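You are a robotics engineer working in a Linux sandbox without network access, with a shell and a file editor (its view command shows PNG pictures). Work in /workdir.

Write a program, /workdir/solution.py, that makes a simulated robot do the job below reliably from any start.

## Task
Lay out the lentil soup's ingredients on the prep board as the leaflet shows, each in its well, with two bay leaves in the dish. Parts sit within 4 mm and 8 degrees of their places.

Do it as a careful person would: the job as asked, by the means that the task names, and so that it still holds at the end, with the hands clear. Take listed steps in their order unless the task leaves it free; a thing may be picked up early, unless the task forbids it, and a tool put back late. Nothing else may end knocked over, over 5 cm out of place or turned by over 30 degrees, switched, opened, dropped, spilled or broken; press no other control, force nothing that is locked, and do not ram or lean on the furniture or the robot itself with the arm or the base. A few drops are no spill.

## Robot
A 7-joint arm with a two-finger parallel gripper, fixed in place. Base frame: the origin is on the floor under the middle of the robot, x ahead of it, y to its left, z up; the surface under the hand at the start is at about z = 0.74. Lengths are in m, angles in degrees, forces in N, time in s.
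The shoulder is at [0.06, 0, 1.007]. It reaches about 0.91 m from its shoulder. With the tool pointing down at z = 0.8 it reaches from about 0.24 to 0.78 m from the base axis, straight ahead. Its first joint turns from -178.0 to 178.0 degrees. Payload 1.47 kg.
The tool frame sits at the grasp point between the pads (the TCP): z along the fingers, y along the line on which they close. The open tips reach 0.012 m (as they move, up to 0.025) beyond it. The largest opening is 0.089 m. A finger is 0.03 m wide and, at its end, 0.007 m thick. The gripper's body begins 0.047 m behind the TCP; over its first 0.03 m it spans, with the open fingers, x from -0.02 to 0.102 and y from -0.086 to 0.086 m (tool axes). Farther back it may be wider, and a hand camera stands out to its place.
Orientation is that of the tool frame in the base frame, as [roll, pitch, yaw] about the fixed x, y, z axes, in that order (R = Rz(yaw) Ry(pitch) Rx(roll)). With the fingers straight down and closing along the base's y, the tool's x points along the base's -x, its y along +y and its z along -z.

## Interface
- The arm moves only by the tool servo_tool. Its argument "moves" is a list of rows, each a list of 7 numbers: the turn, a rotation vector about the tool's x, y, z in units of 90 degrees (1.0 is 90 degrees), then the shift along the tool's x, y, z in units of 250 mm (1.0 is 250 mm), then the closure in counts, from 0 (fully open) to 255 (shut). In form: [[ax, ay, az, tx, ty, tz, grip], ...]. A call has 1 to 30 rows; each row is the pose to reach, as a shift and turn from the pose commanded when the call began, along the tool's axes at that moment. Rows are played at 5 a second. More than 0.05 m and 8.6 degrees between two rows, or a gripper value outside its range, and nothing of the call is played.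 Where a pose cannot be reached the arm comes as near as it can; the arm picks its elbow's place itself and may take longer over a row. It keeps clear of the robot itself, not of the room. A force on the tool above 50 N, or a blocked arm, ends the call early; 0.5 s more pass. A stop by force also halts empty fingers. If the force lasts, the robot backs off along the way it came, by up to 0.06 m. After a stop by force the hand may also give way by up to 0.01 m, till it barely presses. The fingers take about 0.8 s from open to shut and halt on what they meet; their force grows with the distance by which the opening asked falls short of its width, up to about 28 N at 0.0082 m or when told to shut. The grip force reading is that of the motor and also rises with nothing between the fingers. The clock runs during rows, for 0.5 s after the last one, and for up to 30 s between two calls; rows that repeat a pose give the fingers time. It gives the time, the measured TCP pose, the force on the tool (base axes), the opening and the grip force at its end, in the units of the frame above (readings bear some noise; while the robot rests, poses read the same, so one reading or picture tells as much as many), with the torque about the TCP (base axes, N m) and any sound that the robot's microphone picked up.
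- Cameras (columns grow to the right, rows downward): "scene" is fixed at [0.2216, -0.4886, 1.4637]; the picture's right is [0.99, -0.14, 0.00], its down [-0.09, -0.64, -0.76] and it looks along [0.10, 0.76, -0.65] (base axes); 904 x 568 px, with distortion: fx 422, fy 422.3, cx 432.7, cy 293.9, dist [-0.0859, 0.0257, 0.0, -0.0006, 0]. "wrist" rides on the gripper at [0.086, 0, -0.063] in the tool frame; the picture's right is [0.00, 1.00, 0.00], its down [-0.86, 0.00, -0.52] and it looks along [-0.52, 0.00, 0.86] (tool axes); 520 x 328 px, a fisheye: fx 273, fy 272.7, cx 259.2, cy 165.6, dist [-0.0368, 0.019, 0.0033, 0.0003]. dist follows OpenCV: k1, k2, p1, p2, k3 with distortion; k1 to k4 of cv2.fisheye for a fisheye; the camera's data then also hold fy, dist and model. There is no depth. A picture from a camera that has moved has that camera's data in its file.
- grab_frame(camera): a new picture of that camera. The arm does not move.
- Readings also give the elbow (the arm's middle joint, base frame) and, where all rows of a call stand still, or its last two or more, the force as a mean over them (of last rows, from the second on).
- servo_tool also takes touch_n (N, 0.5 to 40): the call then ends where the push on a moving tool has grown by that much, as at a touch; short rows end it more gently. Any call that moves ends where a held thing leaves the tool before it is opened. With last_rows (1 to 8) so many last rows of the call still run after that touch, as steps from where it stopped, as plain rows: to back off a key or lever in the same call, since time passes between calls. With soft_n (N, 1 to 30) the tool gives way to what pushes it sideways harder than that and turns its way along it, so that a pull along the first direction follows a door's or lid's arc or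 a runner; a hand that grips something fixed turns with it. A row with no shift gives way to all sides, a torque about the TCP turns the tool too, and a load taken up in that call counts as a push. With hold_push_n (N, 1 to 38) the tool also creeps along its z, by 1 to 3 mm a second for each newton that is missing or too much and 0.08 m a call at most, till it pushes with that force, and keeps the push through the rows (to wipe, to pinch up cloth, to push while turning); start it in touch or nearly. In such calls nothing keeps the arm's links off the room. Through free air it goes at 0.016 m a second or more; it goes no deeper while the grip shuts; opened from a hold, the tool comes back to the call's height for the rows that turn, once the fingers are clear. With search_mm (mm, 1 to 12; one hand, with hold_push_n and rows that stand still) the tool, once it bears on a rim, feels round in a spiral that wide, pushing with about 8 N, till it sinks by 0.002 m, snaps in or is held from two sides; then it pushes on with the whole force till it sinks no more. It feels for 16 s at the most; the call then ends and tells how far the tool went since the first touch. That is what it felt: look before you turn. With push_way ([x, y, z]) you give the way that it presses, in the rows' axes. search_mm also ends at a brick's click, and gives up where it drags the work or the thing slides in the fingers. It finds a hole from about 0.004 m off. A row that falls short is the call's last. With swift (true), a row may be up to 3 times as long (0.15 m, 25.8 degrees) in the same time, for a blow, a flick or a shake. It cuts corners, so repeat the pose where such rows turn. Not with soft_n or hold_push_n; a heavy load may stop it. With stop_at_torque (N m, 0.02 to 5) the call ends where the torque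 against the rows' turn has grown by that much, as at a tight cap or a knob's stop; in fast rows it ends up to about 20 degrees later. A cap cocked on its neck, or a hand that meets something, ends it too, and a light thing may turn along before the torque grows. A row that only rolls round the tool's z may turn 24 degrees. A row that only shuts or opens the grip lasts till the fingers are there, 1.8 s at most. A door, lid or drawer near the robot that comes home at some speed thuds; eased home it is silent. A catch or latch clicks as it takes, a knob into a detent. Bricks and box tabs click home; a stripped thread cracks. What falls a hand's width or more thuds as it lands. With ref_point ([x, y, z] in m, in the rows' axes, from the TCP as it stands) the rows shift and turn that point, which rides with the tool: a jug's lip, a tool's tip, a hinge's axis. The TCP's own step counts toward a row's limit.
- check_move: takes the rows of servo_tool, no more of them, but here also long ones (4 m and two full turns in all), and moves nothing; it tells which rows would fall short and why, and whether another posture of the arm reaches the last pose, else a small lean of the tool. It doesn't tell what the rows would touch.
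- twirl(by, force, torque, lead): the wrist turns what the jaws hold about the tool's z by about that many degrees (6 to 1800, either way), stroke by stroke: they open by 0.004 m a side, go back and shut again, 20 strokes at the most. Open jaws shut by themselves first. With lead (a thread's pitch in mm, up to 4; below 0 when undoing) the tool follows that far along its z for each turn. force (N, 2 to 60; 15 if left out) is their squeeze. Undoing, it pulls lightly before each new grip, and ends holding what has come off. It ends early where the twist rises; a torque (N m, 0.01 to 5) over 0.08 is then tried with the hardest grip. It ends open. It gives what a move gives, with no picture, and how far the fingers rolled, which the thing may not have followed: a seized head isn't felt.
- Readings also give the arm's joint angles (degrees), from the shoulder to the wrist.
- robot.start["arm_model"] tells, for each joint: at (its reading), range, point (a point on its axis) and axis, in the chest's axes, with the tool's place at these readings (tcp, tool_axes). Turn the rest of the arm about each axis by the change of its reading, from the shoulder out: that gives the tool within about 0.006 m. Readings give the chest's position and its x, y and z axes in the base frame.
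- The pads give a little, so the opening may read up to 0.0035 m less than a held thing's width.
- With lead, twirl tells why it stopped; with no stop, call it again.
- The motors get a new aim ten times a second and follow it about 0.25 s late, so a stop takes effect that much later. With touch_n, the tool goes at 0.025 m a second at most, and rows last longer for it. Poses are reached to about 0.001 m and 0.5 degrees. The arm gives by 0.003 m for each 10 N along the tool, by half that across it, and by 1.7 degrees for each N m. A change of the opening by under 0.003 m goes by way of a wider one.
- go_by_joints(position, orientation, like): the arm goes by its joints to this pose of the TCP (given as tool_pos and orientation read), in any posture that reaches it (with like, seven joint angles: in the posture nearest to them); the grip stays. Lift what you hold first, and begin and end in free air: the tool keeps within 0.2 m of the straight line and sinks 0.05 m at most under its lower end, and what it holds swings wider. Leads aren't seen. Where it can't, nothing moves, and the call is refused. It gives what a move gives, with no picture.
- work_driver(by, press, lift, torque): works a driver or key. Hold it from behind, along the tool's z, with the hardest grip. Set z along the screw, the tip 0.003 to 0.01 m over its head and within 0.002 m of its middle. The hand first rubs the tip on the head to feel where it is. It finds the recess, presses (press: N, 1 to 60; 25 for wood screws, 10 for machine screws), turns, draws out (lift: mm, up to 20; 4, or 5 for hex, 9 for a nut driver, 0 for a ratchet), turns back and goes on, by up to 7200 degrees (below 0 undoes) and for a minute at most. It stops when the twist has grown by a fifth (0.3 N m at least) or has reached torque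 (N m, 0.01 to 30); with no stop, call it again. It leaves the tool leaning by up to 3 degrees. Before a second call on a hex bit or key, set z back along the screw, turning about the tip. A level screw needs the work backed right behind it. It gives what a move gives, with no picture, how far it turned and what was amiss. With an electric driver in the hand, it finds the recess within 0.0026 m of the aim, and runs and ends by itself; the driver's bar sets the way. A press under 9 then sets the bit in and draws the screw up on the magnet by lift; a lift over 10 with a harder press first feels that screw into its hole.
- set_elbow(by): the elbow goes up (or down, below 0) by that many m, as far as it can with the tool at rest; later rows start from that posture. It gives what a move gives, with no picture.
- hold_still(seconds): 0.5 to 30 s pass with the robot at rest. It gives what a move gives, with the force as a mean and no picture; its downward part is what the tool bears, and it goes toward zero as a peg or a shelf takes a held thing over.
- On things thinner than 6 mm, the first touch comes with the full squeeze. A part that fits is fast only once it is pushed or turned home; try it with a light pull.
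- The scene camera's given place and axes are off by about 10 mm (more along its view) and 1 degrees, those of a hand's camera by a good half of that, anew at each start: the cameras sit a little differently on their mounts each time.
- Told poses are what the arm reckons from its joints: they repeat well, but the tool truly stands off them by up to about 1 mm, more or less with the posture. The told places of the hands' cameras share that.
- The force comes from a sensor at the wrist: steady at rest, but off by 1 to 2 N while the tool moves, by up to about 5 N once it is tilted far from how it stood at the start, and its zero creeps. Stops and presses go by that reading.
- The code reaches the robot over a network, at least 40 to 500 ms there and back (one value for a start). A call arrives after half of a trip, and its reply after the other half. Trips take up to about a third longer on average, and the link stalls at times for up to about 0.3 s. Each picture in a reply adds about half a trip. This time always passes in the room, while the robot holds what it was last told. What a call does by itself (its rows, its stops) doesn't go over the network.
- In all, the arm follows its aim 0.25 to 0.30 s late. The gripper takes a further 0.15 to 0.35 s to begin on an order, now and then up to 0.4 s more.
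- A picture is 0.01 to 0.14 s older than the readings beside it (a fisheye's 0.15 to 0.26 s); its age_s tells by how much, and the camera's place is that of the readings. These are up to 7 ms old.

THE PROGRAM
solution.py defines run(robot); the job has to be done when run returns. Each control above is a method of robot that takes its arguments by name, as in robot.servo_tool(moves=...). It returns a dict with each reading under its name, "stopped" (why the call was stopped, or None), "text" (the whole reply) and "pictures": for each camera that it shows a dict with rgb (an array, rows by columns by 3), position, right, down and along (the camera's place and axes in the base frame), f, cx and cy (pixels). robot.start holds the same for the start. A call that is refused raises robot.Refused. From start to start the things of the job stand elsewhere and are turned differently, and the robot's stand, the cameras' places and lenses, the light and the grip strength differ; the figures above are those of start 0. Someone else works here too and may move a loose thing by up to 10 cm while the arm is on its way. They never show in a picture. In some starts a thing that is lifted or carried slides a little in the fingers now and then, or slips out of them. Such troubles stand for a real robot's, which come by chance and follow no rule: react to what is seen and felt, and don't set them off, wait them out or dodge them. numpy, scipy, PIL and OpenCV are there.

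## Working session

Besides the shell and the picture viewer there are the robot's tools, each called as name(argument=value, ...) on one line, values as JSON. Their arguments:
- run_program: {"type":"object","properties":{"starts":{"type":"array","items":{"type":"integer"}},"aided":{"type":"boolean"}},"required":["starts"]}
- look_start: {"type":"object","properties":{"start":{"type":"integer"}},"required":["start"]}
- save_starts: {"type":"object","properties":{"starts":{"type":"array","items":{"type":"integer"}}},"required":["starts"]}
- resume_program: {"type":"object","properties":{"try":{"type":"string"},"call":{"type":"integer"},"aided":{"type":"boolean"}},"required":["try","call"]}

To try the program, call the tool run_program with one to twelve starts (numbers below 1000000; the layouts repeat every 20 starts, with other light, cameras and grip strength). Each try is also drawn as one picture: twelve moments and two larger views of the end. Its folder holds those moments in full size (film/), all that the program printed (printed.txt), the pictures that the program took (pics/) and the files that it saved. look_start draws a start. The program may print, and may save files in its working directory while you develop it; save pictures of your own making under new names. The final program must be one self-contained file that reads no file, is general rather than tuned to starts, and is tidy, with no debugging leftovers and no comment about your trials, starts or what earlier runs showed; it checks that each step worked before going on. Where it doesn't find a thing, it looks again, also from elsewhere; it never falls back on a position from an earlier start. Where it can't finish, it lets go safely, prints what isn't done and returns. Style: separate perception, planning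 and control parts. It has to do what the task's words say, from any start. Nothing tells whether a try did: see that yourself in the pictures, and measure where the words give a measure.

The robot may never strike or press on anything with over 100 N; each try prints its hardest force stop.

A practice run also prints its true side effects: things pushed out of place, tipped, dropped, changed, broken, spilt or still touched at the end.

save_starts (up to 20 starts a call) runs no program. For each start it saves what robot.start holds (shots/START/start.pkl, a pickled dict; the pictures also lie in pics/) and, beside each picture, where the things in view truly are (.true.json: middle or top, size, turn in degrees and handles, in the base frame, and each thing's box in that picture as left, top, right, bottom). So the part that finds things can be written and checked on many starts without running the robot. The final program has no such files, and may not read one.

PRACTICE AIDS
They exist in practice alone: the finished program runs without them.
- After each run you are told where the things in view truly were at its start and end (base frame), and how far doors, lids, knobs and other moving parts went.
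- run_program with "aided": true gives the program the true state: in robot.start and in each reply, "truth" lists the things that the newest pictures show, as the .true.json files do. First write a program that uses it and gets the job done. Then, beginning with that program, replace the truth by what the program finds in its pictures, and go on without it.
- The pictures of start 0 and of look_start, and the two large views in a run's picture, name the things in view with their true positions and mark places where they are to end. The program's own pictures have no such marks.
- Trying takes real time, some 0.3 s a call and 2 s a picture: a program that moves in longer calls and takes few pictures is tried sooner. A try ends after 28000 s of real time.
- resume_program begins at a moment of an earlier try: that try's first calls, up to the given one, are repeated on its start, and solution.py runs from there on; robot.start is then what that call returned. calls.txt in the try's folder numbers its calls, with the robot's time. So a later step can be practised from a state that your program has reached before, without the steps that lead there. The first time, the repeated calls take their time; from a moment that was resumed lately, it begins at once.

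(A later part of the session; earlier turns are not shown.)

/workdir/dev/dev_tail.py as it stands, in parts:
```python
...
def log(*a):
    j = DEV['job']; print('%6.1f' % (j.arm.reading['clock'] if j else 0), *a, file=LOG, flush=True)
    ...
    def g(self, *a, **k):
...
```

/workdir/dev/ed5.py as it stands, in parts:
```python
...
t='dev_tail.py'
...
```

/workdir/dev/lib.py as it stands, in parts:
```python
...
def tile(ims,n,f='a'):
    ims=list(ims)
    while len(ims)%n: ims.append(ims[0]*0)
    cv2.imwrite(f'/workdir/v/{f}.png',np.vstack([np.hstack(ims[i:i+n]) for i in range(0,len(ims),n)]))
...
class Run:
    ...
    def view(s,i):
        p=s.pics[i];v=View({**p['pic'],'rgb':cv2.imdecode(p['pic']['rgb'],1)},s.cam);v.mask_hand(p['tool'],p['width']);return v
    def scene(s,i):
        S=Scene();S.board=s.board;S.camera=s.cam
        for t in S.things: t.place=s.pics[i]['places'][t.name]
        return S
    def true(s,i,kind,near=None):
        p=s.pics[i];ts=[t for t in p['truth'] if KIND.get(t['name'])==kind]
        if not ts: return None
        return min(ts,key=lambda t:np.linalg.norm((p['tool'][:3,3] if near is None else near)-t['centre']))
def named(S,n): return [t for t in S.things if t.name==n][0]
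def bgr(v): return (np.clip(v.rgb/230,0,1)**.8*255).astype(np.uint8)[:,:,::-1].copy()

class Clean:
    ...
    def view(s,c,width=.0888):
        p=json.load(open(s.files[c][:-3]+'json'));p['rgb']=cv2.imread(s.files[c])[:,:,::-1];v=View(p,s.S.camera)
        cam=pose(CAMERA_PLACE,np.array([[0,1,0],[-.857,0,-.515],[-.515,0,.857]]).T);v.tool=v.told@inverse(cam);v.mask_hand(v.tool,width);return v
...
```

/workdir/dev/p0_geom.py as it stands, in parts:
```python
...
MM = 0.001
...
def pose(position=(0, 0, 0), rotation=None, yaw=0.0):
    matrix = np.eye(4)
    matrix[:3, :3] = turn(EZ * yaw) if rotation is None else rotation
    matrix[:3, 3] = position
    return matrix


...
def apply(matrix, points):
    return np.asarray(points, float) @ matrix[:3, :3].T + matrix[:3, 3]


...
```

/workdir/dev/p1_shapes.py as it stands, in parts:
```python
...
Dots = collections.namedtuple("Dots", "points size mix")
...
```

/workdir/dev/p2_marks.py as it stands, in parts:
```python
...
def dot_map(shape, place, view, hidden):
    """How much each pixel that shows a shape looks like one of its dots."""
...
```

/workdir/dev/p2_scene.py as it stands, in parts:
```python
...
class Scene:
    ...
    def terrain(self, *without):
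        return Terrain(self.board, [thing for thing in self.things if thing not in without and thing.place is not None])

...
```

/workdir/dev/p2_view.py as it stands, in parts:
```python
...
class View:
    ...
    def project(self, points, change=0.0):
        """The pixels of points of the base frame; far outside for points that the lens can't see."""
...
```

```bash
cd /workdir/dev && cat x8.py dev_tail.py t35.py t36.py lib.py summ.py build.py; ls /workdir; ls /workdir/tries 2>/dev/null | tail -30
```

```text
import os
START = int(os.getcwd().split('start')[-1]) if 'start' in os.getcwd() else -1
_rng = np.random.default_rng(START); DEV['cap'] = 1250; DROPS = collections.Counter()
_carry = Job.carry
def _drop_carry(self, tool, extra=0.0):
    name = self.load.thing.name
    if DROPS[name] <= 0 or extra: return _carry(self, tool, extra)
    DROPS[name] -= 1; a = self.arm
    *stations, end = self.planner.route(a.tool, tool, a.width, self.load)
    a.go(stations[0], step=0.008)
    n = int(_rng.uniform(0.1, 1.0) * len(stations)) + 1
    a.go(*stations[:n], step=0.02, touch_n=4)
    log('DROP', name, rel(a.tool @ self.load.grip)); o = a.opening
    a.grip(a.width + 0.006); a.reading = a.robot.hold_still(seconds=0.5); a.grip(o if o > 0 else 0.0)
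    raise Trouble('dropped on purpose')
Job.carry = _drop_carry
def only(j, names):
    parts = j.scene.parts; j.scene.parts = [t for t in parts if t.name in names]
    return parts
def sweeps(j, things):
    for _ in range(3):
        j.touched = False
        for t in things: j.lay_out(t)
        if not j.touched: break
def flat_trials(j):
    a, S = j.arm, j.scene; leaf = S.leaves[0]; j.find_leaves()
    m = j.approach(leaf); j.take(leaf, m)
    spot = S.board @ pose([0.25, -0.1, -0.02 + 0.002]) if 0 else S.board @ pose([0.30, -0.06, -0.018])
    j.carry(spot @ LEAF_RELEASE @ inverse(m.grip)); j.release(0.006)
    def state():
        j.look(); x = min([x for x in DEV['truth'] if x['name'] == 'fresh bay leaf'], key=lambda x: np.linalg.norm(a.tool[:3, 3] - x['centre']) + (x['tilt'] > 70 and x['centre'][2] < 0.79 and x['centre'][2] > 0.785)); return x
    trials = list(itertools.product((0, 1, 2), (19.3, 18.0, 16.5))) + [(1, 18.7), (2, 18.7), (1.5, 17.3)]
    for k in _rng.permutation(len(trials)):
        press, opening = trials[k]; x = state()
        P = pose([*x['centre'][:2], S.board[2, 3] - 0.02 + tip_reach(0.0205) + 0.006], hand_rotation(x['yaw']))
        if abs(wrist_roll(P)) > 100: P = P @ pose(yaw=180)
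        a.opening = 0.0305; a.go(shifted(P, EZ * 0.02)); a.go_exactly(P); a.press_down(0.012, press * MM); f = a.reading['wrist_force'][2]; z = a.tool[2, 3]
        a.close_slowly(0.0245, a.tool) if START % 2 else None
        a.grip(opening * MM); w, g = a.width, a.reading['grip_force']; T = a.tool
        s = a.play(a.rows([shifted(T, EZ * 0.03)], 0.008)) or a.play(a.rows([shifted(T, EZ * 0.03 + EY * 0.05), shifted(T, EZ * 0.03)], 0.02))
        y = state(); log('TRIAL press', press, 'open', opening, 'F %.1f z %.1f w %.1f g %.1f' % (f, (z - P[2, 3]) * 1000, w * 1000, g), '| after w %.1f g %.1f' % (a.width * 1000, a.reading['grip_force']), 'lifted %.1f' % ((y['centre'][2] - x['centre'][2]) * 1000), 'tilt', x['tilt'], y['tilt'], 'in tool', np.round(apply(inverse(a.tool), y['centre']) * 1000, 1), s and s[:50])
        a.go(shifted(T, EZ * (0.003 + press * MM)), step=0.01); a.grip(0.0305); a.go(shifted(T, EZ * 0.06))
def scrambles(j):
    S = j.scene; sweeps(j, [S.dish] + S.leaves)
    for k in range(5):
        leaf = S.leaves[k % 2]; big = (25, 45, 80)[k % 3]
        j.slide(leaf, leaf.place @ pose([*_rng.normal(size=2) * 0.005, 0], yaw=_rng.choice([-1, 1]) * big)); log('SCRAMBLED')
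        sweeps(j, S.leaves); log('RESULT', [true_of(l, l.middle) for l in S.leaves])
def experiment(robot):
    j = Job(robot); j.find_board(); j.survey(); S = j.scene
    if START < 66: flat_trials(j)
    elif START < 69: scrambles(j)
    else:
        names = ['tomato', 'onion', 'first potato', 'second potato']; DROPS.update(names * 2)
        things = [t for t in S.parts if t.name in ['jar'] + names]
        faults = [j.lay_out(t) for t in things]
        for t, f in zip(things, faults):
            if f: j.lay_out(t)
    j.look_down(0)


# ---- development logging ----
import pickle, traceback, time
LOG = open('log.txt', 'w'); PICS = []; DEV = {'job': None, 'truth': {}, 'tag': '', 'cur': None}
KINDS_T = {'lentil jar':'jar','salad tomato':'tomato','pearl onion':'onion','baby potato':'potato','squash quarter':'squash','sausage link':'sausage','herb dish':'dish','fresh bay leaf':'leaf','cumin tin':'cumin','coriander tin':'coriander','oregano tin':'oregano','paprika tin':'paprika'}
def log(*a):
    j = DEV['job']; print('%6.1f' % (j.arm.reading['clock'] if j else 0), *a, file=LOG, flush=True)
def rel(P):
    Q = inverse(DEV['job'].scene.board) @ P
    return '(%.1f %.1f %.1f y%.0f t%.0f)' % (*Q[:3, 3] * 1000, bearing(Q[:3, 0]), angle_between(Q[:3, 2], EZ))
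def true_of(thing, near):
    ts = [t for t in DEV['truth'] if KINDS_T.get(t['name']) == thing.kind]
    if not ts: return ''
    t = min(ts, key=lambda t: np.linalg.norm(near - t['centre'])); B = DEV['job'].scene.board
    c = np.array(t['centre']) - EZ * .0045 * (thing.kind == 'onion')
    return 'TRUE(%.1f %.1f %.1f y%.0f t%.0f)' % (*apply(inverse(B), c) * 1000, wrap(t['yaw'] - bearing(B[:3, 0])), t['tilt'])
def patch(cls, name, after=None, before=None):
    f = getattr(cls, name)
    def g(self, *a, **k):
        if before: before(self, *a, **k)
        old = DEV['tag']
        if cls is Job and name != 'look': DEV['tag'] = name
        try: r = f(self, *a, **k)
        except Trouble as t:
            if not getattr(t, 'seen', 0): t.seen = 1; log('TROUBLE in', name, t)
            raise
        finally: DEV['tag'] = old
        if after: after(self, r, *a, **k)
        return r
    setattr(cls, name, g)
def _picture(self, camera):
    f = self.robot.grab_frame(camera=camera); DEV['truth'] = f.get('truth') or []
    j = DEV['job']; p = f['pictures'][camera]
    if camera == 'wrist':
        PICS.append(dict(tag=DEV['tag'], pic={**p, 'rgb': cv2.imencode('.png', p['rgb'])[1]}, tool=self.tool, width=self.width, truth=DEV['truth'], cur=DEV['cur'], clock=self.reading['clock'],
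                         places={t.name: t.place for t in j.scene.things}, load=j.load and j.load.grip, joints=self.reading['joint angles']))
        if self.reading['clock'] > DEV.get('cap', 1700): raise RuntimeError('practice time cap')
    return p
Arm.picture = _picture
def _play(self, r, tools, *a, **k):
    o = self.reading
    if r and ('as was asked' not in r or k.get('touch_n') != 3) or o.get('heard'): log('    stop:', r and r[:70], o.get('heard'), k, 'F', o['wrist_force'])
    if 'search_mm' in k: log('    search:', o['text'][-300:].replace('\n', ' | '))
patch(Arm, 'play', _play)
patch(Arm, 'feel', lambda s, r, *a: log('    feel short %.1f' % (r * 1000), 'F', s.reading['wrist_force'], 'w', s.width))
patch(Arm, 'go_exactly', lambda s, r, T: gap(s.tool, T)[0] > .0007 and log('    residual', gap(s.tool, T)))
patch(Arm, 'grip', lambda s, r, w: log('    grip %.1f -> %.1f' % (w * 1000, s.width * 1000), s.reading['grip_force'], 'N'))
_examine = Scene.examine
def examine(s, thing, views, needed=LIKELY):
    got = []
    ff, fr = s.fit_freely, s.fit_at_rest
    s.fit_freely = lambda *a: (got.append(ff(*a)), got[-1])[1]
    s.fit_at_rest = lambda *a: (got.append(fr(*a)), got[-1])[1]
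    r = _examine(s, thing, views, needed); del s.fit_freely, s.fit_at_rest
    log('    examine #%d' % (len(PICS) - 1), thing.name, [round(float(f.quality), 2) for f in got], rel(thing.place) if r else 'NO ' + rel(best_fit(got).place if got else thing.place), true_of(thing, thing.middle), *([rel(l.place) + true_of(l, l.middle) for l in s.leaves if l is not thing and s.in_dish(l)] if thing.kind == 'leaf' else []))
    return r
Scene.examine = examine
_follow = Scene.follow
def follow(s, thing, view):
    got = []; fr = s.fit_at_rest
    s.fit_at_rest = lambda *a: (got.append(fr(*a)), got[-1])[1]
    r = _follow(s, thing, view); del s.fit_at_rest
    log('    follow #%d' % (len(PICS) - 1), thing.name, '%.2f' % got[0].quality, rel(thing.place) if r else 'NO ' + rel(got[0].place), true_of(thing, thing.middle))
    return r
Scene.follow = follow
patch(Scene, 'search', lambda s, r, thing, views: log('    search #%d' % (len(PICS) - 1), thing.name, [round(float(f.quality), 2) for f in r[:3]], rel(r[0].place) if r else '', true_of(thing, r[0].place[:3, 3]) if r else ''))
patch(Scene, 'search_rack', lambda s, r, thing, views: log('    rack #%d' % (len(PICS) - 1), thing.name, rel(thing.place) + true_of(thing, thing.middle) if r else 'NO'))
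def _inhand(s, r, thing, view, tool, grip):
    d = r.place @ inverse(grip)
    log('    inhand #%d q%.2f' % (len(PICS) - 1, r.quality), np.round((r.place[:3, 3] - grip[:3, 3]) * 1000, 1), np.round(turn_vector(d[:3, :3])), rel(tool @ r.place), true_of(thing, tool[:3, 3]))
patch(Scene, 'in_hand', _inhand)
patch(Scene, 'calibrate', lambda s, r, v: log('board', np.round(s.board[:3, 3], 4), round(bearing(s.board[:3, 0]), 2), 'cam', np.round(s.camera.error * [1e3, 1e3, 1e3, 1, 1, 1], 2), s.camera.grey, r))
patch(Scene, 'board_in', lambda s, r, v: np.linalg.norm(r[:3, 3] - s.board[:3, 3]) > .0006 and log('    local board', rel(r)))
patch(Scene, 'gone', lambda s, r, *a: r and log('    GONE', [t.name for t in r]))
def _move(s, r, thing, tool):
    if r is None: return log('    NO PLAN')
    drop = s.scene.board @ r.target @ inverse(r.grip); tip = apply(inverse(r.grip), EZ * tip_reach(r.hold.width * MM))
    log('    plan lean %.0f/%.0f roll %.0f/%.0f tip %.1f spare %.3f' % (angle_between(r.pick[:3, 2], -EZ), angle_between(drop[:3, 2], -EZ), wrist_roll(r.pick), wrist_roll(drop), (tip[2] - thing.shape.low[2]) * 1000, s.reach.spare(r.pick)), 'target', rel(s.scene.board @ r.target), 'open %.0f/%.0f' % (r.hold.width, r.opening * 1000))
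patch(Planner, 'move', _move)
def _start(s, thing): DEV['cur'] = thing.name; log('==', thing.name)
patch(Job, 'lay_out', lambda s, r, thing: log('  done' if r is None else '  FAILED ' + r), _start)
patch(Job, 'sits', lambda s, r, thing, views: log('    sits', r, np.round(np.multiply(s.scene.misfit(thing, s.scene.board), (1000, 1, 1)), 1)))
for _n in ('find', 'survey', 'approach', 'take', 'aim', 'set_down', 'let_go', 'find_leaves', 'find_board', 'carry'): patch(Job, _n)
patch(Job, 'slide', before=lambda s, leaf, target: log('    SLIDE', leaf.name, rel(leaf.place), '->', rel(target)))
_init = Job.__init__
def _jinit(self, robot): _init(self, robot); DEV['job'] = self
Job.__init__ = _jinit
_run = run
def run(robot):
    try: globals().get('experiment', _run)(robot)
    except Exception: log(traceback.format_exc()); print(traceback.format_exc()[-600:])
    j = DEV['job']
    for t in DEV['truth']:
        if t['name'] in KINDS_T: log('END', t['name'], np.round(apply(inverse(j.scene.board), t['centre']) * 1000, 1), round(wrap(t['yaw'] - bearing(j.scene.board[:3, 0]))), t['tilt'])
    pickle.dump(dict(pics=PICS, board=j.scene.board, error=j.scene.camera.error, grey=j.scene.camera.grey), open('log.pkl', 'wb'))

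def _go(self, *stations, **k):
    try: return _go0(self, *stations, **k)
    except Trouble as t:
        if 'fell short' in str(t): log('    SHORT', np.round(stations[-1][:3, 3], 3), np.round(turn_vector(stations[-1][:3, :3] @ FINGERS_DOWN)), 'gap', np.round(gap(self.tool, stations[-1]), 3), self.reading['joint angles'], self.reading['text'][:300].replace('\n', ' | '))
        raise
_go0 = Arm.go; Arm.go = _go
patch(Scene, 'move_board', before=lambda s, b: log('    BOARD MOVED', rel(b)))
patch(Scene, 'measure_roll', lambda s, r, thing, views: log('    roll', thing.roll, rel(thing.place), true_of(thing, thing.middle)))
patch(Arm, 'swing', lambda s, r, *a: log('    swung', s.reading['joint angles']), lambda s, *a: log('    SWING from', s.reading['joint angles']))
from lib import *
import re
new=dict(globals())
old={};exec("from scipy import ndimage",old)
for _f in ['p0_geom.py','p1_models.py','p1_shapes.py','p2_view.py','p2_fit.py','p2_marks.py','p2_scene.py','p3_plan.py']: exec(open('/workdir/dev/old4/'+_f).read(),old)
res=[]
for d in sorted(glob.glob('/workdir/runs/'+sys.argv[1])):
    n=os.path.basename(d)
    if not os.path.exists(d+'/log.pkl'): continue
    ex=re.findall(r'examine #(\d+) (tomato|onion|first potato|second potato) \[.*?\] (NO )?\((\S+) (\S+) (\S+) y(\S+) t(\d+)\) TRUE\((\S+) (\S+) (\S+) y(\S+) t(\d+)',open(d+'/log.txt').read())
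    r=Run(n)
    for i,name,no,*g in ex:
        i=int(i);g=np.array(g,float);S=r.scene(i);t=named(S,name)
        if t.place is None or np.linalg.norm(apply(inverse(S.board),t.middle)[:2]*1000-g[5:7])>30: continue
        t0=time.time();ok=S.examine(t,[r.view(i-1),r.view(i)]);Q=inverse(S.board)@t.place
        tt=lambda x:abs(x-g[9]) if g[9]>8 else max(x-g[9],0)
        e0=(bool(no),np.hypot(*(g[:2]-g[5:7])),tt(g[4]));e1=(not ok,np.hypot(*(Q[:2,3]*1000-g[5:7])),tt(t.tilt));res.append([*e0,*e1,time.time()-t0])
        if e0[0] or e1[0] or max(e0[1],e1[1])>3.5 or max(e0[2],e1[2])>8: print(n[-2:],i,name,'old',no,g[:5],'new',ok,rel(S,t.place),'true',g[5:],flush=True)
res=np.array(res);print(len(res),res.mean(0).round(2),np.median(res,0).round(2))
from lib import *
ims=[];maps=[]
for n,i,name in (('026_start70',29,'tomato'),('026_start70',54,'tomato'),('026_start69',-1,'tomato'),('026_start71',36,'onion'),('026_start70',-1,'onion'),('024_start52',40,'onion')):
    R=Run(n)
    if i<0 or n.startswith('024'):
        import re
        i=[int(x) for x in re.findall(r'examine #(\d+) '+name,open(f'/workdir/runs/{n}/log.txt').read())][-1]
    S=R.scene(i);t=named(S,name);T=R.true(i,t.kind);P=pose(np.array(T['centre'])-EZ*.0045*(name=='onion'))
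    for v in (R.view(i-1),R.view(i)):
        px=v.project(apply(P,t.shape.corners));c=px.mean(0);s=130/(np.ptp(px,axis=0).max()*1.15);M=np.array([[s,0,65-s*c[0]],[0,s,65-s*c[1]]])
        d=dot_map(t.shape,P,v,S.terrain(t).hidden);m=cv2.cvtColor(np.clip(cv2.warpAffine(d,M,(130,130))*800,0,255).astype(np.uint8),cv2.COLOR_GRAY2BGR);cv2.putText(m,'%.2f t%d'%(d.max(),T['tilt']),(2,12),0,.4,(0,255,255))
        ims.append(cv2.warpAffine(bgr(v),M,(130,130),flags=cv2.INTER_CUBIC));maps.append(m)
tile(ims+maps,12)
from scipy import ndimage
from scipy.interpolate import CubicSpline
import contextlib,functools,collections,itertools,pickle,glob,time,sys,json,os
for _f in ['p0_geom.py','p1_models.py','p1_shapes.py','p2_view.py','p2_fit.py','p2_marks.py','p2_scene.py','p3_plan.py','p3_moves.py','p4_control.py']: exec(compile(open('/workdir/dev/'+_f).read(),_f,'exec'))
np.set_printoptions(suppress=True,precision=4,linewidth=200)
LOGS=sorted(glob.glob('/workdir/runs/009*/log.pkl')+glob.glob('/workdir/runs/010*/log.pkl'))
def load(f): return pickle.load(open(f,'rb'))
def toolof(l): return tool_pose({'tool_pos':l[2],'orientation':l[3]})
def tile(ims,n,f='a'):
    ims=list(ims)
    while len(ims)%n: ims.append(ims[0]*0)
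    cv2.imwrite(f'/workdir/v/{f}.png',np.vstack([np.hstack(ims[i:i+n]) for i in range(0,len(ims),n)]))
def viewof(l,E):
    v=View(l[1],E); v.mask_hand(toolof(l),l[5] if len(l)>5 else .0888); return v
KIND={'lentil jar':'jar','salad tomato':'tomato','pearl onion':'onion','baby potato':'potato','squash quarter':'squash','sausage link':'sausage','herb dish':'dish','fresh bay leaf':'leaf','cumin tin':'cumin','coriander tin':'coriander','oregano tin':'oregano','paprika tin':'paprika'}
def truepose(t,B):
    k=KIND[t['name']];c=np.array(t['centre'],float)
    if k=='onion': c[2]-=.0045
    if k=='leaf' and t['tilt']>60: return pose(c,B[:3,:3]@turn(EY*-t['tilt']))
    return pose(c,yaw=t['yaw'])
def crop(v,pix,ok,n=220,text=''):
    c=(pix.min(0)+pix.max(0))/2;s=n/(np.ptp(pix,axis=0).max()*1.25+6)
    im=cv2.warpAffine(v.rgb,np.array([[s,0,n/2-s*c[0]],[0,s,n/2-s*c[1]]]),(n,n),flags=cv2.INTER_CUBIC);im=(np.clip(im/230,0,1)**.8*255).astype(np.uint8)[:,:,::-1].copy()
    for p,o in zip((pix-c)*s+n/2,ok): cv2.circle(im,tuple(np.round(p).astype(int)),1,(0,255,0) if o else (255,0,255),-1)
    cv2.putText(im,text,(2,12),0,.4,(0,255,255))
    return im

def learn_grey(v,B):
    g=level_grid(np.zeros(3),(.22,.165),.004).reshape(-1,3);px=v.project(apply(B,g[box_distance(g,BOARD_HALF)>.015]-EZ*.02))
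    v.camera.grey=np.median(sample(v.rgb,px)[sample(v.usable,px)>.99],0)
def hider(B):
    def hidden(p,eye):
        q=apply(inverse(B),p[:,None]+unit(eye-p)[:,None]*np.array([.002,.004,.007,.011,.016,.024])[:,None])
        return np.any(q[...,2]<ground_height(q)-.001,1)
    return hidden
def dataset(f):
    L=load(f);B,E=load('/workdir/dev/cals.pkl')[f];learn_grey(viewof(L[0],E),B);return L,B,E
def show(sh,P,v,hid,text='',n=200):
    T=trace_shape(sh,P,v,2,hid);px=np.vstack([t.pixels for t in T])
    return crop(v,px,np.concatenate([t.support() for t in T]),n,text) if len(px)>3 else np.zeros((n,n,3),np.uint8)

class Run:
    def __init__(s,name):
        s.d=load(f'/workdir/runs/{name}/log.pkl');s.pics=s.d['pics'];s.board=s.d['board'];s.cam=Camera();s.cam.error=s.d['error'];s.cam.grey=s.d['grey']
    def view(s,i):
        p=s.pics[i];v=View({**p['pic'],'rgb':cv2.imdecode(p['pic']['rgb'],1)},s.cam);v.mask_hand(p['tool'],p['width']);return v
    def scene(s,i):
        S=Scene();S.board=s.board;S.camera=s.cam
        for t in S.things: t.place=s.pics[i]['places'][t.name]
        return S
    def true(s,i,kind,near=None):
        p=s.pics[i];ts=[t for t in p['truth'] if KIND.get(t['name'])==kind]
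        if not ts: return None
        return min(ts,key=lambda t:np.linalg.norm((p['tool'][:3,3] if near is None else near)-t['centre']))
def named(S,n): return [t for t in S.things if t.name==n][0]
def bgr(v): return (np.clip(v.rgb/230,0,1)**.8*255).astype(np.uint8)[:,:,::-1].copy()

class Clean:
    """Pictures of a run without the dev log, by call number."""
    def __init__(s,name):
        d='/workdir/runs/'+name;calls=[int(l.split()[0]) for l in open(d+'/calls.txt') if 'grab_frame' in l]
        s.files=dict(zip(calls,[p for p in sorted(glob.glob(d+'/pics/*.png')) if not p.split('/')[-1].startswith('000')]))
        s.S=S=Scene();w=[c for c in calls if 'wrist' in s.files[c]][:3];v=[s.view(c) for c in w]
        S.spot_board(v[0],pose([.53,.222,.772],yaw=-45));S.calibrate(v)
    def view(s,c,width=.0888):
        p=json.load(open(s.files[c][:-3]+'json'));p['rgb']=cv2.imread(s.files[c])[:,:,::-1];v=View(p,s.S.camera)
        cam=pose(CAMERA_PLACE,np.array([[0,1,0],[-.857,0,-.515],[-.515,0,.857]]).T);v.tool=v.told@inverse(cam);v.mask_hand(v.tool,width);return v
def rel(S,P):
    Q=inverse(S.board)@P
    return '(%.1f %.1f %.1f y%.0f t%.0f)'%(*Q[:3,3]*1000,bearing(Q[:3,0]),angle_between(Q[:3,2],EZ))
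from lib import *
import re
for d in sorted(glob.glob(f'/workdir/runs/{sys.argv[1]}_*'),key=lambda d:int(d.split('start')[-1])):
    L=open(d+'/log.txt').read().splitlines();cur='';ev=[];n=collections.Counter()
    for l in L:
        if ' == ' in l: cur=l.split('== ')[1]
        elif 'TROUBLE' in l: ev.append(cur+':'+l.split('TROUBLE in ')[1].replace('stopped in row','').split(';')[0][:44])
        elif 'GONE' in l or 'Error' in l or 'NO PLAN' in l: ev.append(cur+':'+l[7:].strip()[:40])
        elif 'search:' in l: ev.append(cur+':wriggle')
        elif 'sits False' in l and cur: n[cur]+=1
    bad=[]
    try:
        r=Run(os.path.basename(d));T=r.pics[-1]['truth'];b=[t for t in T if t['name']=='prep board'][0];B=pose(np.array(b['centre'])+EZ*.01,yaw=b['yaw']);worst=[0,0]
        if abs(wrap(b['yaw']-bearing(r.board[:3,0])))<1: B[:3,:3]=r.board[:3,:3]
        for t in Scene().parts:
            g=B@t.goal;x=r.true(len(r.pics)-1,t.kind,g[:3,3])
            if x is None: bad.append(t.name+' unseen');continue
            e=np.linalg.norm((x['centre']-g[:3,3])[:2])*1000;y=0 if t.is_round else wrap(x['yaw']-bearing(B[:3,0]));ti=x['tilt']-5*(t.kind=='potato')-3*(t.kind=='leaf')
            worst=[max(worst[0],e),max(worst[1],abs(y),abs(ti))]
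            if e>2.8 or abs(y)>5 or abs(ti)>4: bad.append('%s %.1fmm y%.0f t%d'%(t.name,e,y,x['tilt']))
    except Exception as x: bad.append(repr(x)[:50]);worst=[0,0]
    c=collections.Counter(ev)
    print(d.split('/')[-1],L[-1].split()[0],'worst %.1f %.0f'%tuple(worst),bad,'| misses',{k:v for k,v in n.items() if v>1},'|','; '.join(f'{k}'+(f' x{v}' if v>1 else '') for k,v in c.items())[:int(sys.argv[2]) if len(sys.argv)>2 else 420])
import sys
parts=['p0_geom.py','p1_models.py','p1_shapes.py','p2_view.py','p2_fit.py','p2_marks.py','p2_scene.py','p3_plan.py','p3_moves.py','p4_control.py']
s=''.join(open('/workdir/dev/'+p).read() for p in parts+sys.argv[1:])
open('/workdir/solution.py','w').write(s); print(len(s.splitlines()),'lines')
__pycache__
dev
pics
runs
shots
solution.py
start0
v
```

```bash
cd /workdir/dev && cat p2_view.py p2_fit.py
```

```text
# =============================================================================
# Perception: pictures, and fitting shapes to them.
# =============================================================================

def nudge(step):
    """The pose of a small shift (the first three figures) and turn (the last three)."""
    return pose(step[:3], turn(step[3:6]))


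CAMERA_SPREAD = np.array([0.007, 0.007, 0.012, 0.8, 0.8, 0.8])  # how far a camera may sit off its told place


class Camera:
    """What is learnt about a camera: the error of its told place, and how it shows the slate's grey."""

    def __init__(self):
        self.error, self.grey = np.zeros(6), np.full(3, 75.0)


class View:
    """One picture, with the camera that took it."""

    def __init__(self, picture, camera):
        axes = np.array([picture[key] for key in ("right", "down", "along")]).T
        self.told = pose(picture["position"], Rotation.from_matrix(axes).as_matrix())
        self.camera, self.maps = camera, {}
        self.focal = np.array([picture["f"], picture.get("fy", picture["f"])])
        self.middle = np.array([picture["cx"], picture["cy"]])
        self.dist = np.array(picture.get("dist", np.zeros(5)), float)
        self.fisheye = picture.get("model") == "fisheye"
        self.rgb = np.asarray(picture["rgb"], np.float32)
        self.usable = np.zeros(self.rgb.shape[:2], np.float32)
        self.usable[2:-2, 2:-2] = 1

    @property
    def eye(self):
        return apply(self.told, self.camera.error[:3])

    def colours(self):
        """Hue, saturation and lightness of each pixel."""
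        logs = np.log((cv2.GaussianBlur(self.rgb, (0, 0), 0.7) + 4) / (self.camera.grey + 4).astype(np.float32))
        a, b = logs[..., 0] - logs[..., 1], logs[..., 1] - logs[..., 2]
        return np.degrees(np.arctan2(b, a)), np.hypot(a, b), logs.mean(-1)

    def likeness(self, *paints):
        """How much each pixel looks like one of these paints, from 0 to 1."""
        if paints not in self.maps and len(paints) > 1:
            self.maps[paints] = np.max([self.likeness(paint) for paint in paints], axis=0)
        elif paints not in self.maps:
            hue, saturation, lightness = (np.maximum(np.maximum(low - value, value - high), 0)
                                          for value, (low, high) in zip(self.colours, PAINTS[paints[0]]))
            off = (np.radians(hue) * self.colours[1]) ** 2 + saturation ** 2 + (lightness / 5) ** 2
            self.maps[paints] = 1 / (1 + (off / 0.035 ** 2) ** 2)
        return self.maps[paints]

    def project(self, points, change=0.0):
        """The pixels of points of the base frame; far outside for points that the lens can't see."""
        q = apply(inverse(self.told @ nudge(self.camera.error + change)), points)
        radius = np.maximum(np.hypot(q[..., 0], q[..., 1]), 1e-9)
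        angle, k = np.arctan2(radius, q[..., 2]), self.dist
        if self.fisheye:
            bent = angle * np.polyval([k[3], k[2], k[1], k[0], 1], angle ** 2)
        else:
            bent = np.tan(angle) * np.polyval([k[4], k[1], k[0], 1], np.tan(angle) ** 2)
        bent = np.where(angle < (1.3 if self.fisheye else 1.0), bent, 20)
        return q[..., :2] * (bent / radius)[..., None] * self.focal + self.middle

    def mask_hand(self, tool, opening):
        """Marks the pixels that show the fingers as not usable."""
        for low, high in hand_boxes(opening)[:10]:
            corners = np.array(list(itertools.product(*zip(low, high))))
            hull = cv2.convexHull(self.project(apply(tool, corners)).astype(np.int32))
            cv2.fillConvexPoly(self.usable, hull, 0)


def sample(image, pixels):
    """The image's values at pixels, interpolated; 0 outside of it."""
    flat = pixels.reshape(-1, 2).astype(np.float32)
    padded = np.zeros((len(flat) // 1024 + 1, 1024, 2), np.float32)
    padded.reshape(-1, 2)[:len(flat)] = flat
    values = cv2.remap(image, padded, None, cv2.INTER_LINEAR)
    return values.reshape(-1, *image.shape[2:])[:len(flat)].reshape(pixels.shape[:-1] + image.shape[2:])


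def level_grid(middle, half, pitch):
    """A level grid of points round a middle point, rows by columns by 3."""
    x, y = np.meshgrid(*[np.arange(-round(h / pitch), round(h / pitch) + 1) * pitch for h in half])
    return np.stack([x, y, np.zeros_like(x)], -1) + middle


def board_candidates(view, middle, half, pitch, count):
    """Rough poses of the board at a given height, the best first, by matching its drawing."""
    grid = level_grid(middle, (half, half), pitch)
    pixels = view.project(grid)
    colour = np.log(sample(view.rgb, pixels) + 10)
    seen = sample(view.usable, pixels) > 0.99
    features = np.dstack([colour[..., 0], 2 * (colour[..., 0] - colour[..., 2])])
    features[~seen] = np.median(features[seen], axis=0)
    patch = level_grid(np.zeros(3), (0.26, 0.26), pitch)
    found = []
    for yaw in range(0, 360, 4):
        local = patch @ turn(EZ * yaw)
        inside, height = box_distance(local, BOARD_HALF), ground_height(local)
        score = 0
        for channel, drawing, where in ((0, inside < 0, inside < 0.035), (1, inside < 0, inside < 0.035),
                                        (0, height == 0, inside < -0.008)):
            weights = where.astype(np.float32)
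            match = cv2.matchTemplate(features[..., channel], drawing.astype(np.float32), cv2.TM_CCOEFF_NORMED,
                                      mask=weights)
            score = score + np.clip(np.nan_to_num(match, posinf=0, neginf=0), -1, 1) / 3
        row, column = np.unravel_index(score.argmax(), score.shape)
        found.append((score.max(), pose(grid[row + len(patch) // 2, column + len(patch) // 2], yaw=yaw)))
    kept = []
    for score, board in sorted(found, key=lambda item: -item[0]):
        if all(gap(board, other)[0] > 0.15 for _, other in kept):
            kept.append((score, board))
    return kept[:count]


class Trace:
    """Where one picture shows edges near the expected outline of a shape."""

    def __init__(self, view, place, points, normals, reach, paints):
        pixels = view.project(apply(place, points))
        offsets = np.arange(-reach - 3, reach + 3.1, 0.5)
        lines = pixels[:, None] + offsets[:, None] * normals[:, None]
        usable = ndimage.minimum_filter1d(sample(view.usable, lines), 7, axis=1) > 0.99
        keep = usable[:, len(offsets) // 2]
        light = (sample(view.rgb, lines) / 255) ** GAMMA
        slopes = ndimage.gaussian_filter1d(light, 1.3, axis=1, order=1)
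        brightness = ndimage.uniform_filter1d(light.mean(-1), 13, axis=1) + 0.01
        if paints:
            inner, outer = (sample(view.likeness(*paints), lines + side * normals[:, None]) for side in (-2, 2))
            size, credit = np.linalg.norm(slopes, axis=-1), (0.1 + 0.9 * inner) * (1 - 0.7 * outer)
        else:
            size, credit = -slopes[..., 0], 1.0
        before, here, after = size[:, :-2], size[:, 1:-1], size[:, 2:]
        peak = (here > before) & (here >= after) & usable[:, 1:-1] & (np.abs(offsets[1:-1]) <= reach)
        contrast = (np.maximum(here, 0) * (credit / brightness)[:, 1:-1] * peak) ** 2
        self.view, self.points, self.normals, self.pixels = view, points[keep], normals[keep], pixels[keep]
        self.offsets = (offsets[1:-1] + 0.25 * peak * (before - after) / np.minimum(before - 2 * here + after, -1e-6))[keep]
        self.weights = (contrast / (contrast.max(1, keepdims=True, initial=0) + FAINT_EDGE ** 2))[keep]

    def rates(self, place, with_camera=False):
        """How the outline moves along its normals with the shape's pose and the camera's error."""
        sizes = np.array([1e-5] * 3 + [1e-3] * 3)
        moved = [self.view.project(apply(place @ nudge(step), self.points)) for step in np.diag(sizes)]
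        if with_camera:
            moved += [self.view.project(apply(place, self.points), step) for step in np.diag(CAMERA_SPREAD / 1000)]
            sizes = np.r_[sizes, CAMERA_SPREAD / 1000]
        return np.sum((np.array(moved) - self.pixels) * self.normals, -1).T / sizes

    def pull(self, expected, blur):
        """For each point, the offset of the edges near the expected offset, and how sure that is."""
        weights = self.weights * np.exp(-0.5 * ((self.offsets - expected[:, None]) / blur) ** 2)
        total = weights.sum(1)
        return np.sum(weights * self.offsets, 1) / (total + 1e-12), total / (total + 0.15)

    def support(self):
        """For each point, whether an edge lies on it."""
        return np.any((self.weights > 0.2) & (np.abs(self.offsets) < 1.0), axis=1)


GAMMA = 1.9
FAINT_EDGE = 0.025
EDGE_ERROR = 1.0
BATCH = 250


def solve_edges(traces, rates, reach, stiffness, lead):
    """The step that lays outlines on their edges, against a stiffness that draws the step toward -lead."""
    step = np.zeros(len(lead))
    for blur in np.geomspace(max(reach / 2, 0.8), max(reach / 6, 0.6), 6):
        matrix, vector = stiffness.copy(), -stiffness @ lead
        for trace, rate in zip(traces, rates):
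            offsets, sure = trace.pull(rate @ step, blur)
            weighted = rate.T * sure / max(EDGE_ERROR, blur) ** 2
            matrix += weighted @ rate
            vector += weighted @ offsets
        step = np.linalg.solve(matrix, vector)
    return step


def trace_board(view, board, reach):
    points, outward = board_edges()
    placed, outward = apply(board, points), outward @ board[:3, :3].T
    pixels = view.project(placed)
    normals = unit(view.project(placed + 1e-4 * np.cross(outward, EZ)) - pixels) @ [[0, 1], [-1, 0]]
    normals *= np.sign(np.sum(normals * (view.project(placed + 1e-4 * outward) - pixels), 1, keepdims=True))
    return Trace(view, board, points, normals, reach, None)


def fit_board(views, board, spread, reaches, with_camera=False):
    """The board's pose and the share of its edges that bear it out; can also correct the camera's error."""
    error = views[0].camera.error
    stiffness = np.diag(np.r_[spread, CAMERA_SPREAD if with_camera else []] ** -2.0)
    lead = np.r_[np.zeros(6), error if with_camera else []]
    for reach in reaches:
        traces = [trace_board(view, board, reach) for view in views]
        step = solve_edges(traces, [trace.rates(board, with_camera) for trace in traces], reach, stiffness, lead)
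        board, lead = board @ nudge(step), lead + step
        if with_camera:
            error += step[6:]
    return board, np.concatenate([trace.support() for trace in traces])


def loop_normals(pixels):
    """The outward normals of a closed loop of pixels."""
    normals = unit(np.roll(pixels, -1, 0) - np.roll(pixels, 1, 0)) @ [[0, 1], [-1, 0]]
    return normals * np.sign(np.sum(normals * (pixels - pixels.mean(0))))


def outline(shape, place, view, spacing=3.0):
    """Points of a shape that lie on its outline in a picture, and the outline's normals there."""
    loops, hulls = [], []
    for piece in shape.pieces:
        pixels = view.project(apply(place, piece)).astype(np.float32)
        order = cv2.convexHull(pixels, returnPoints=False)[:, 0]
        hulls.append(pixels[order])
        order = np.r_[order, order[0]]
        lengths = np.r_[0, np.cumsum(np.linalg.norm(np.diff(pixels[order], axis=0), axis=1))]
        stops = np.linspace(0, lengths[-1], int(np.clip(lengths[-1] / spacing, 12, 120)), endpoint=False)
        loops.append(np.transpose([np.interp(stops, lengths, column) for column in piece[order].T]))
    points, normals = [], []
    for index, loop in enumerate(loops):
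        pixels = view.project(apply(place, loop))
        others = hulls[:index] + hulls[index + 1:]
        free = np.array([all(cv2.pointPolygonTest(hull, tuple(pixel), True) < 0.3 for hull in others) for pixel in pixels])
        points.append(loop[free])
        normals.append(loop_normals(pixels)[free])
    return np.vstack(points), np.vstack(normals)


def trace_shape(shape, place, view, reach, hidden):
    """The traces of a shape's outline and label in a picture, without the points that other things hide."""
    points, normals = outline(shape, place, view)
    lines = [(points, normals, shape.paints)]
    if shape.label and angle_between(place[:3, 2], view.eye - apply(place, shape.label[0][0])) < 65:
        points, paint = shape.label
        lines.append((points, -loop_normals(view.project(apply(place, points))), (paint,)))
    free = [~hidden(apply(place, points), view.eye) for points, _, _ in lines]
    return [Trace(view, place, points[ok], normals[ok], reach, paints) for (points, normals, paints), ok in zip(lines, free)]


def paint_scores(shape, places, views, count=SKIN_SPOTS, hidden=None):
    """For each pose, the share of the skin that shows its paints, and the share of its surroundings that does."""
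    if len(places) > BATCH:
        return np.hstack([paint_scores(shape, places[first:first + BATCH], views, count, hidden)
                          for first in range(0, len(places), BATCH)])
    spots, corners = carried(places, shape.spots[:count]), carried(places, shape.corners)
    normals = shape.normals[:count] @ places[:, :3, :3].transpose(0, 2, 1)
    paints, ways, sums = shape.spot_paints[:count], ring(12)[:, :2], np.zeros((4, len(places)))
    for view in views:
        pixels = view.project(spots)
        like = np.full(pixels.shape[:2], 0.6)
        for paint in shape.paints:
            like[:, paints == paint] = sample(view.likeness(paint), pixels[:, paints == paint])
        weights = np.maximum(np.sum(normals * unit(view.eye - spots), -1), 0) * sample(view.usable, pixels)
        if hidden:
            weights *= ~hidden(spots, view.eye)
        pixels = view.project(corners)
        rim = np.take_along_axis(pixels, (pixels @ ways.T).argmax(1)[..., None], 1) + 4.5 * ways
        rim = np.hstack([rim, (rim + np.roll(rim, 1, 1)) / 2])
        seen = sample(view.usable, rim)
        beside = seen * sample(view.likeness(*shape.paints), rim)
        sums += [np.sum(weights * like, 1), weights.sum(1), beside.sum(1), seen.sum(1)]
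    return sums[0] / (sums[1] + 0.01 * count), sums[2] / (sums[3] + 1)


def share_seen(shape, place, view, hidden):
    """The share of a shape's upper side that a picture shows."""
    spots = apply(place, shape.spots[shape.normals @ place[2, :3] > 0])
    return np.mean(sample(view.usable, view.project(spots)) * ~hidden(spots, view.eye))


def scatter(places, spread, count, random):
    """Copies of poses, shifted and turned at random about the base's axes."""
    copies = np.repeat(places, count, 0)
    steps = random.normal(size=(len(copies), 6)) * spread
    copies[:, :3, :3] = turn(steps[:, 3:]) @ copies[:, :3, :3]
    copies[:, :3, 3] += steps[:, :3]
    return copies


def search_pose(shape, views, seeds, spread, hidden=None):
    """The pose near one of the seeds at which the shape's paints match the pictures best."""
    random, places = np.random.default_rng(0), np.array(seeds)
    for scale, keep, copies, count in ((1, 12, 20, 150), (0.6, 8, 20, 300), (0.35, 4, 25, 300), (0.2, 1, 0, 600)):
        own, beside = paint_scores(shape, places, views, count, hidden)
        order = np.argsort(beside - own)[:keep]
        places = np.vstack([places[order], scatter(places[order], np.multiply(spread, scale), copies, random)])
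    return places[0]


# A fitted pose; its quality is the share of the outline that lies on edges times that of the skin in its paint.
Fit = collections.namedtuple("Fit", "place quality")


def best_fit(fits):
    return max(fits, key=lambda fit: fit.quality)


def fit_shape(shape, views, place, spread, hidden, axes=np.eye(3), reaches=(5, 3, 2)):
    """Lays a shape's outline on the edges in the pictures; the spread is along and about the given axes."""
    into = np.kron(np.eye(2), place[:3, :3].T @ axes)
    stiffness, lead = into @ np.diag(np.array(spread, float) ** -2) @ into.T, np.zeros(6)
    for reach in reaches:
        traces = [trace for view in views for trace in trace_shape(shape, place, view, reach, hidden)]
        step = solve_edges(traces, [trace.rates(place) for trace in traces], reach, stiffness, lead)
        place, lead = place @ nudge(step), lead + step
    support = np.concatenate([trace.support() for trace in traces])
    own, _ = paint_scores(shape, place[None], views, hidden=hidden)
    return Fit(place, own[0] * support.sum() / (len(support) + 3))


def rough_poses(shape, view, cells, postures, count):
    """Poses on these ground points, in one of the postures, at which the shape's paints show best."""
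    lifts = -np.min(postures[:, 2] @ shape.spots.T, axis=1)
    like = ndimage.maximum_filter(cv2.blur(view.likeness(*shape.paints) * view.usable, (5, 5)), 21)
    shown = sample(like, view.project(cells + EZ * np.median(lifts)))
    cell, posture = np.nonzero(np.tile(shown > 0.5, (len(postures), 1)).T)
    chosen = np.random.default_rng(0).permutation(len(cell))[:15000]
    places = np.tile(np.eye(4), (len(chosen), 1, 1))
    places[:, :3, :3] = postures[posture[chosen]]
    places[:, :3, 3] = cells[cell[chosen]] + np.outer(lifts[posture[chosen]], EZ)
    own, beside = paint_scores(shape, places, [view], 100)
    places, groups = places[np.argsort(beside - own)], []
    while len(places) and len(groups) < count:
        near = np.linalg.norm(places[:, :3, 3] - places[0, :3, 3], axis=1) < 0.03
        groups.append(places[near][:150])
        places = places[~near]
    return groups
```

```bash
cd /workdir/dev && cat > t37.py <<'EOF'
from lib import *
import re
rows=[]
for d in sorted(glob.glob('/workdir/runs/02[2-6]*')):
    n=os.path.basename(d)
    if not os.path.exists(d+'/log.pkl'): continue
    ex=re.findall(r'examine #(\d+) tomato .*TRUE\((\S+) (\S+) (\S+) y(\S+) t(\d+)',open(d+'/log.txt').read())
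    if not ex: continue
    R=Run(n)
    for i,*g in ex[-1:]+[e for e in ex[:-1] if int(e[-1])>15][:3]:
        i=int(i);S=R.scene(i);t=named(S,'tomato');T=R.true(i,'tomato');P=pose(np.array(T['centre']))
        for v in (R.view(i-1),R.view(i)):
            out=[]
            for mix,size in (((0,1,-.6),2),((-1,0,0),3.5),((-1,1,0),3.5),((1,1,-.6),2),((1,1,0),2),((0.6,1,-.6),2)):
                t.shape.dots=Dots(t.shape.dots.points,size*MM,mix)
                m=dot_map(t.shape,P,v,S.terrain(t).hidden);out.append(m.max())
            print(n,i,'tilt',g[-1],np.round(out,2))
EOF
python3 t37.py 2>&1 | awk 'NR%2' | head -90
```

```text
024_start52 39 tilt 0 [0.2  0.26 0.45 0.41 0.79 0.33]
024_start53 86 tilt 48 [0.24 0.34 0.29 0.52 0.93 0.41]
024_start53 34 tilt 48 [0.2  0.26 0.27 0.44 0.81 0.35]
024_start53 36 tilt 48 [0.27 0.21 0.42 0.58 1.   0.45]
024_start54 43 tilt 0 [0.18 0.28 0.39 0.32 0.67 0.26]
024_start55 39 tilt 0 [0.17 0.29 0.4  0.31 0.62 0.25]
024_start56 35 tilt 0 [0.19 0.29 0.37 0.4  0.76 0.31]
024_start57 39 tilt 0 [0.19 0.23 0.45 0.39 0.76 0.31]
024_start58 39 tilt 0 [0.17 0.27 0.41 0.32 0.63 0.26]
024_start58 34 tilt 45 [0.17 0.34 0.36 0.32 0.76 0.26]
024_start59 35 tilt 0 [0.19 0.24 0.36 0.34 0.7  0.28]
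024_start60 39 tilt 0 [0.18 0.32 0.33 0.33 0.61 0.27]
024_start61 39 tilt 0 [0.18 0.27 0.3  0.3  0.62 0.25]
026_start69 38 tilt 0 [0.18 0.12 0.35 0.31 0.76 0.26]
026_start69 15 tilt 50 [0.17 0.88 0.4  0.36 0.84 0.28]
026_start69 17 tilt 50 [0.2  0.21 0.3  0.37 0.69 0.3 ]
026_start69 23 tilt 93 [0.14 0.33 0.44 0.29 0.77 0.23]
026_start70 130 tilt 0 [0.18 0.26 0.33 0.29 0.68 0.25]
026_start70 18 tilt 177 [0.07 0.24 0.54 0.22 0.72 0.14]
026_start70 20 tilt 177 [0.09 0.39 0.46 0.18 0.44 0.14]
026_start70 24 tilt 129 [0.07 0.46 0.46 0.15 0.4  0.11]
026_start71 28 tilt 0 [0.18 0.2  0.33 0.32 0.6  0.27]
026_start72 24 tilt 0 [0.16 0.2  0.32 0.3  0.79 0.23]
```

```bash
cd /workdir/dev && cat > t37.py <<'EOF'
from lib import *
ims=[]
cases=(('026_start70',18),('026_start70',20),('026_start70',24),('026_start70',29),('026_start70',54),('026_start70',130),('026_start69',23),('026_start69',15))
rows=[[],[],[],[]]
for n,i in cases:
    R=Run(n);S=R.scene(i);t=named(S,'tomato');T=R.true(i,'tomato');P=pose(np.array(T['centre']))
    for v in (R.view(i-1),R.view(i)):
        px=v.project(apply(P,t.shape.corners));c=px.mean(0);N=110;s=N/(np.ptp(px,axis=0).max()*1.15);M=np.array([[s,0,N/2-s*c[0]],[0,s,N/2-s*c[1]]])
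        im=cv2.warpAffine(bgr(v),M,(N,N),flags=cv2.INTER_CUBIC);cv2.putText(im,'t%d'%T['tilt'],(2,12),0,.4,(0,255,255));rows[0].append(im)
        for k,(mix,size) in enumerate((((0,1,-.6),2),((-1,0,0.0),3),((-1,1,-0.6),3))):
            t.shape.dots=Dots(t.shape.dots.points,size*MM,mix)
            d=dot_map(t.shape,P,v,S.terrain(t).hidden);m=cv2.cvtColor(np.clip(128+cv2.warpAffine(d,M,(N,N))*400,0,255).astype(np.uint8),cv2.COLOR_GRAY2BGR);cv2.putText(m,'%.2f'%(d.max()),(2,12),0,.4,(0,255,255));rows[k+1].append(m)
tile(sum(rows,[]),16)
EOF
python3 t37.py
```

```text
(no output)
```

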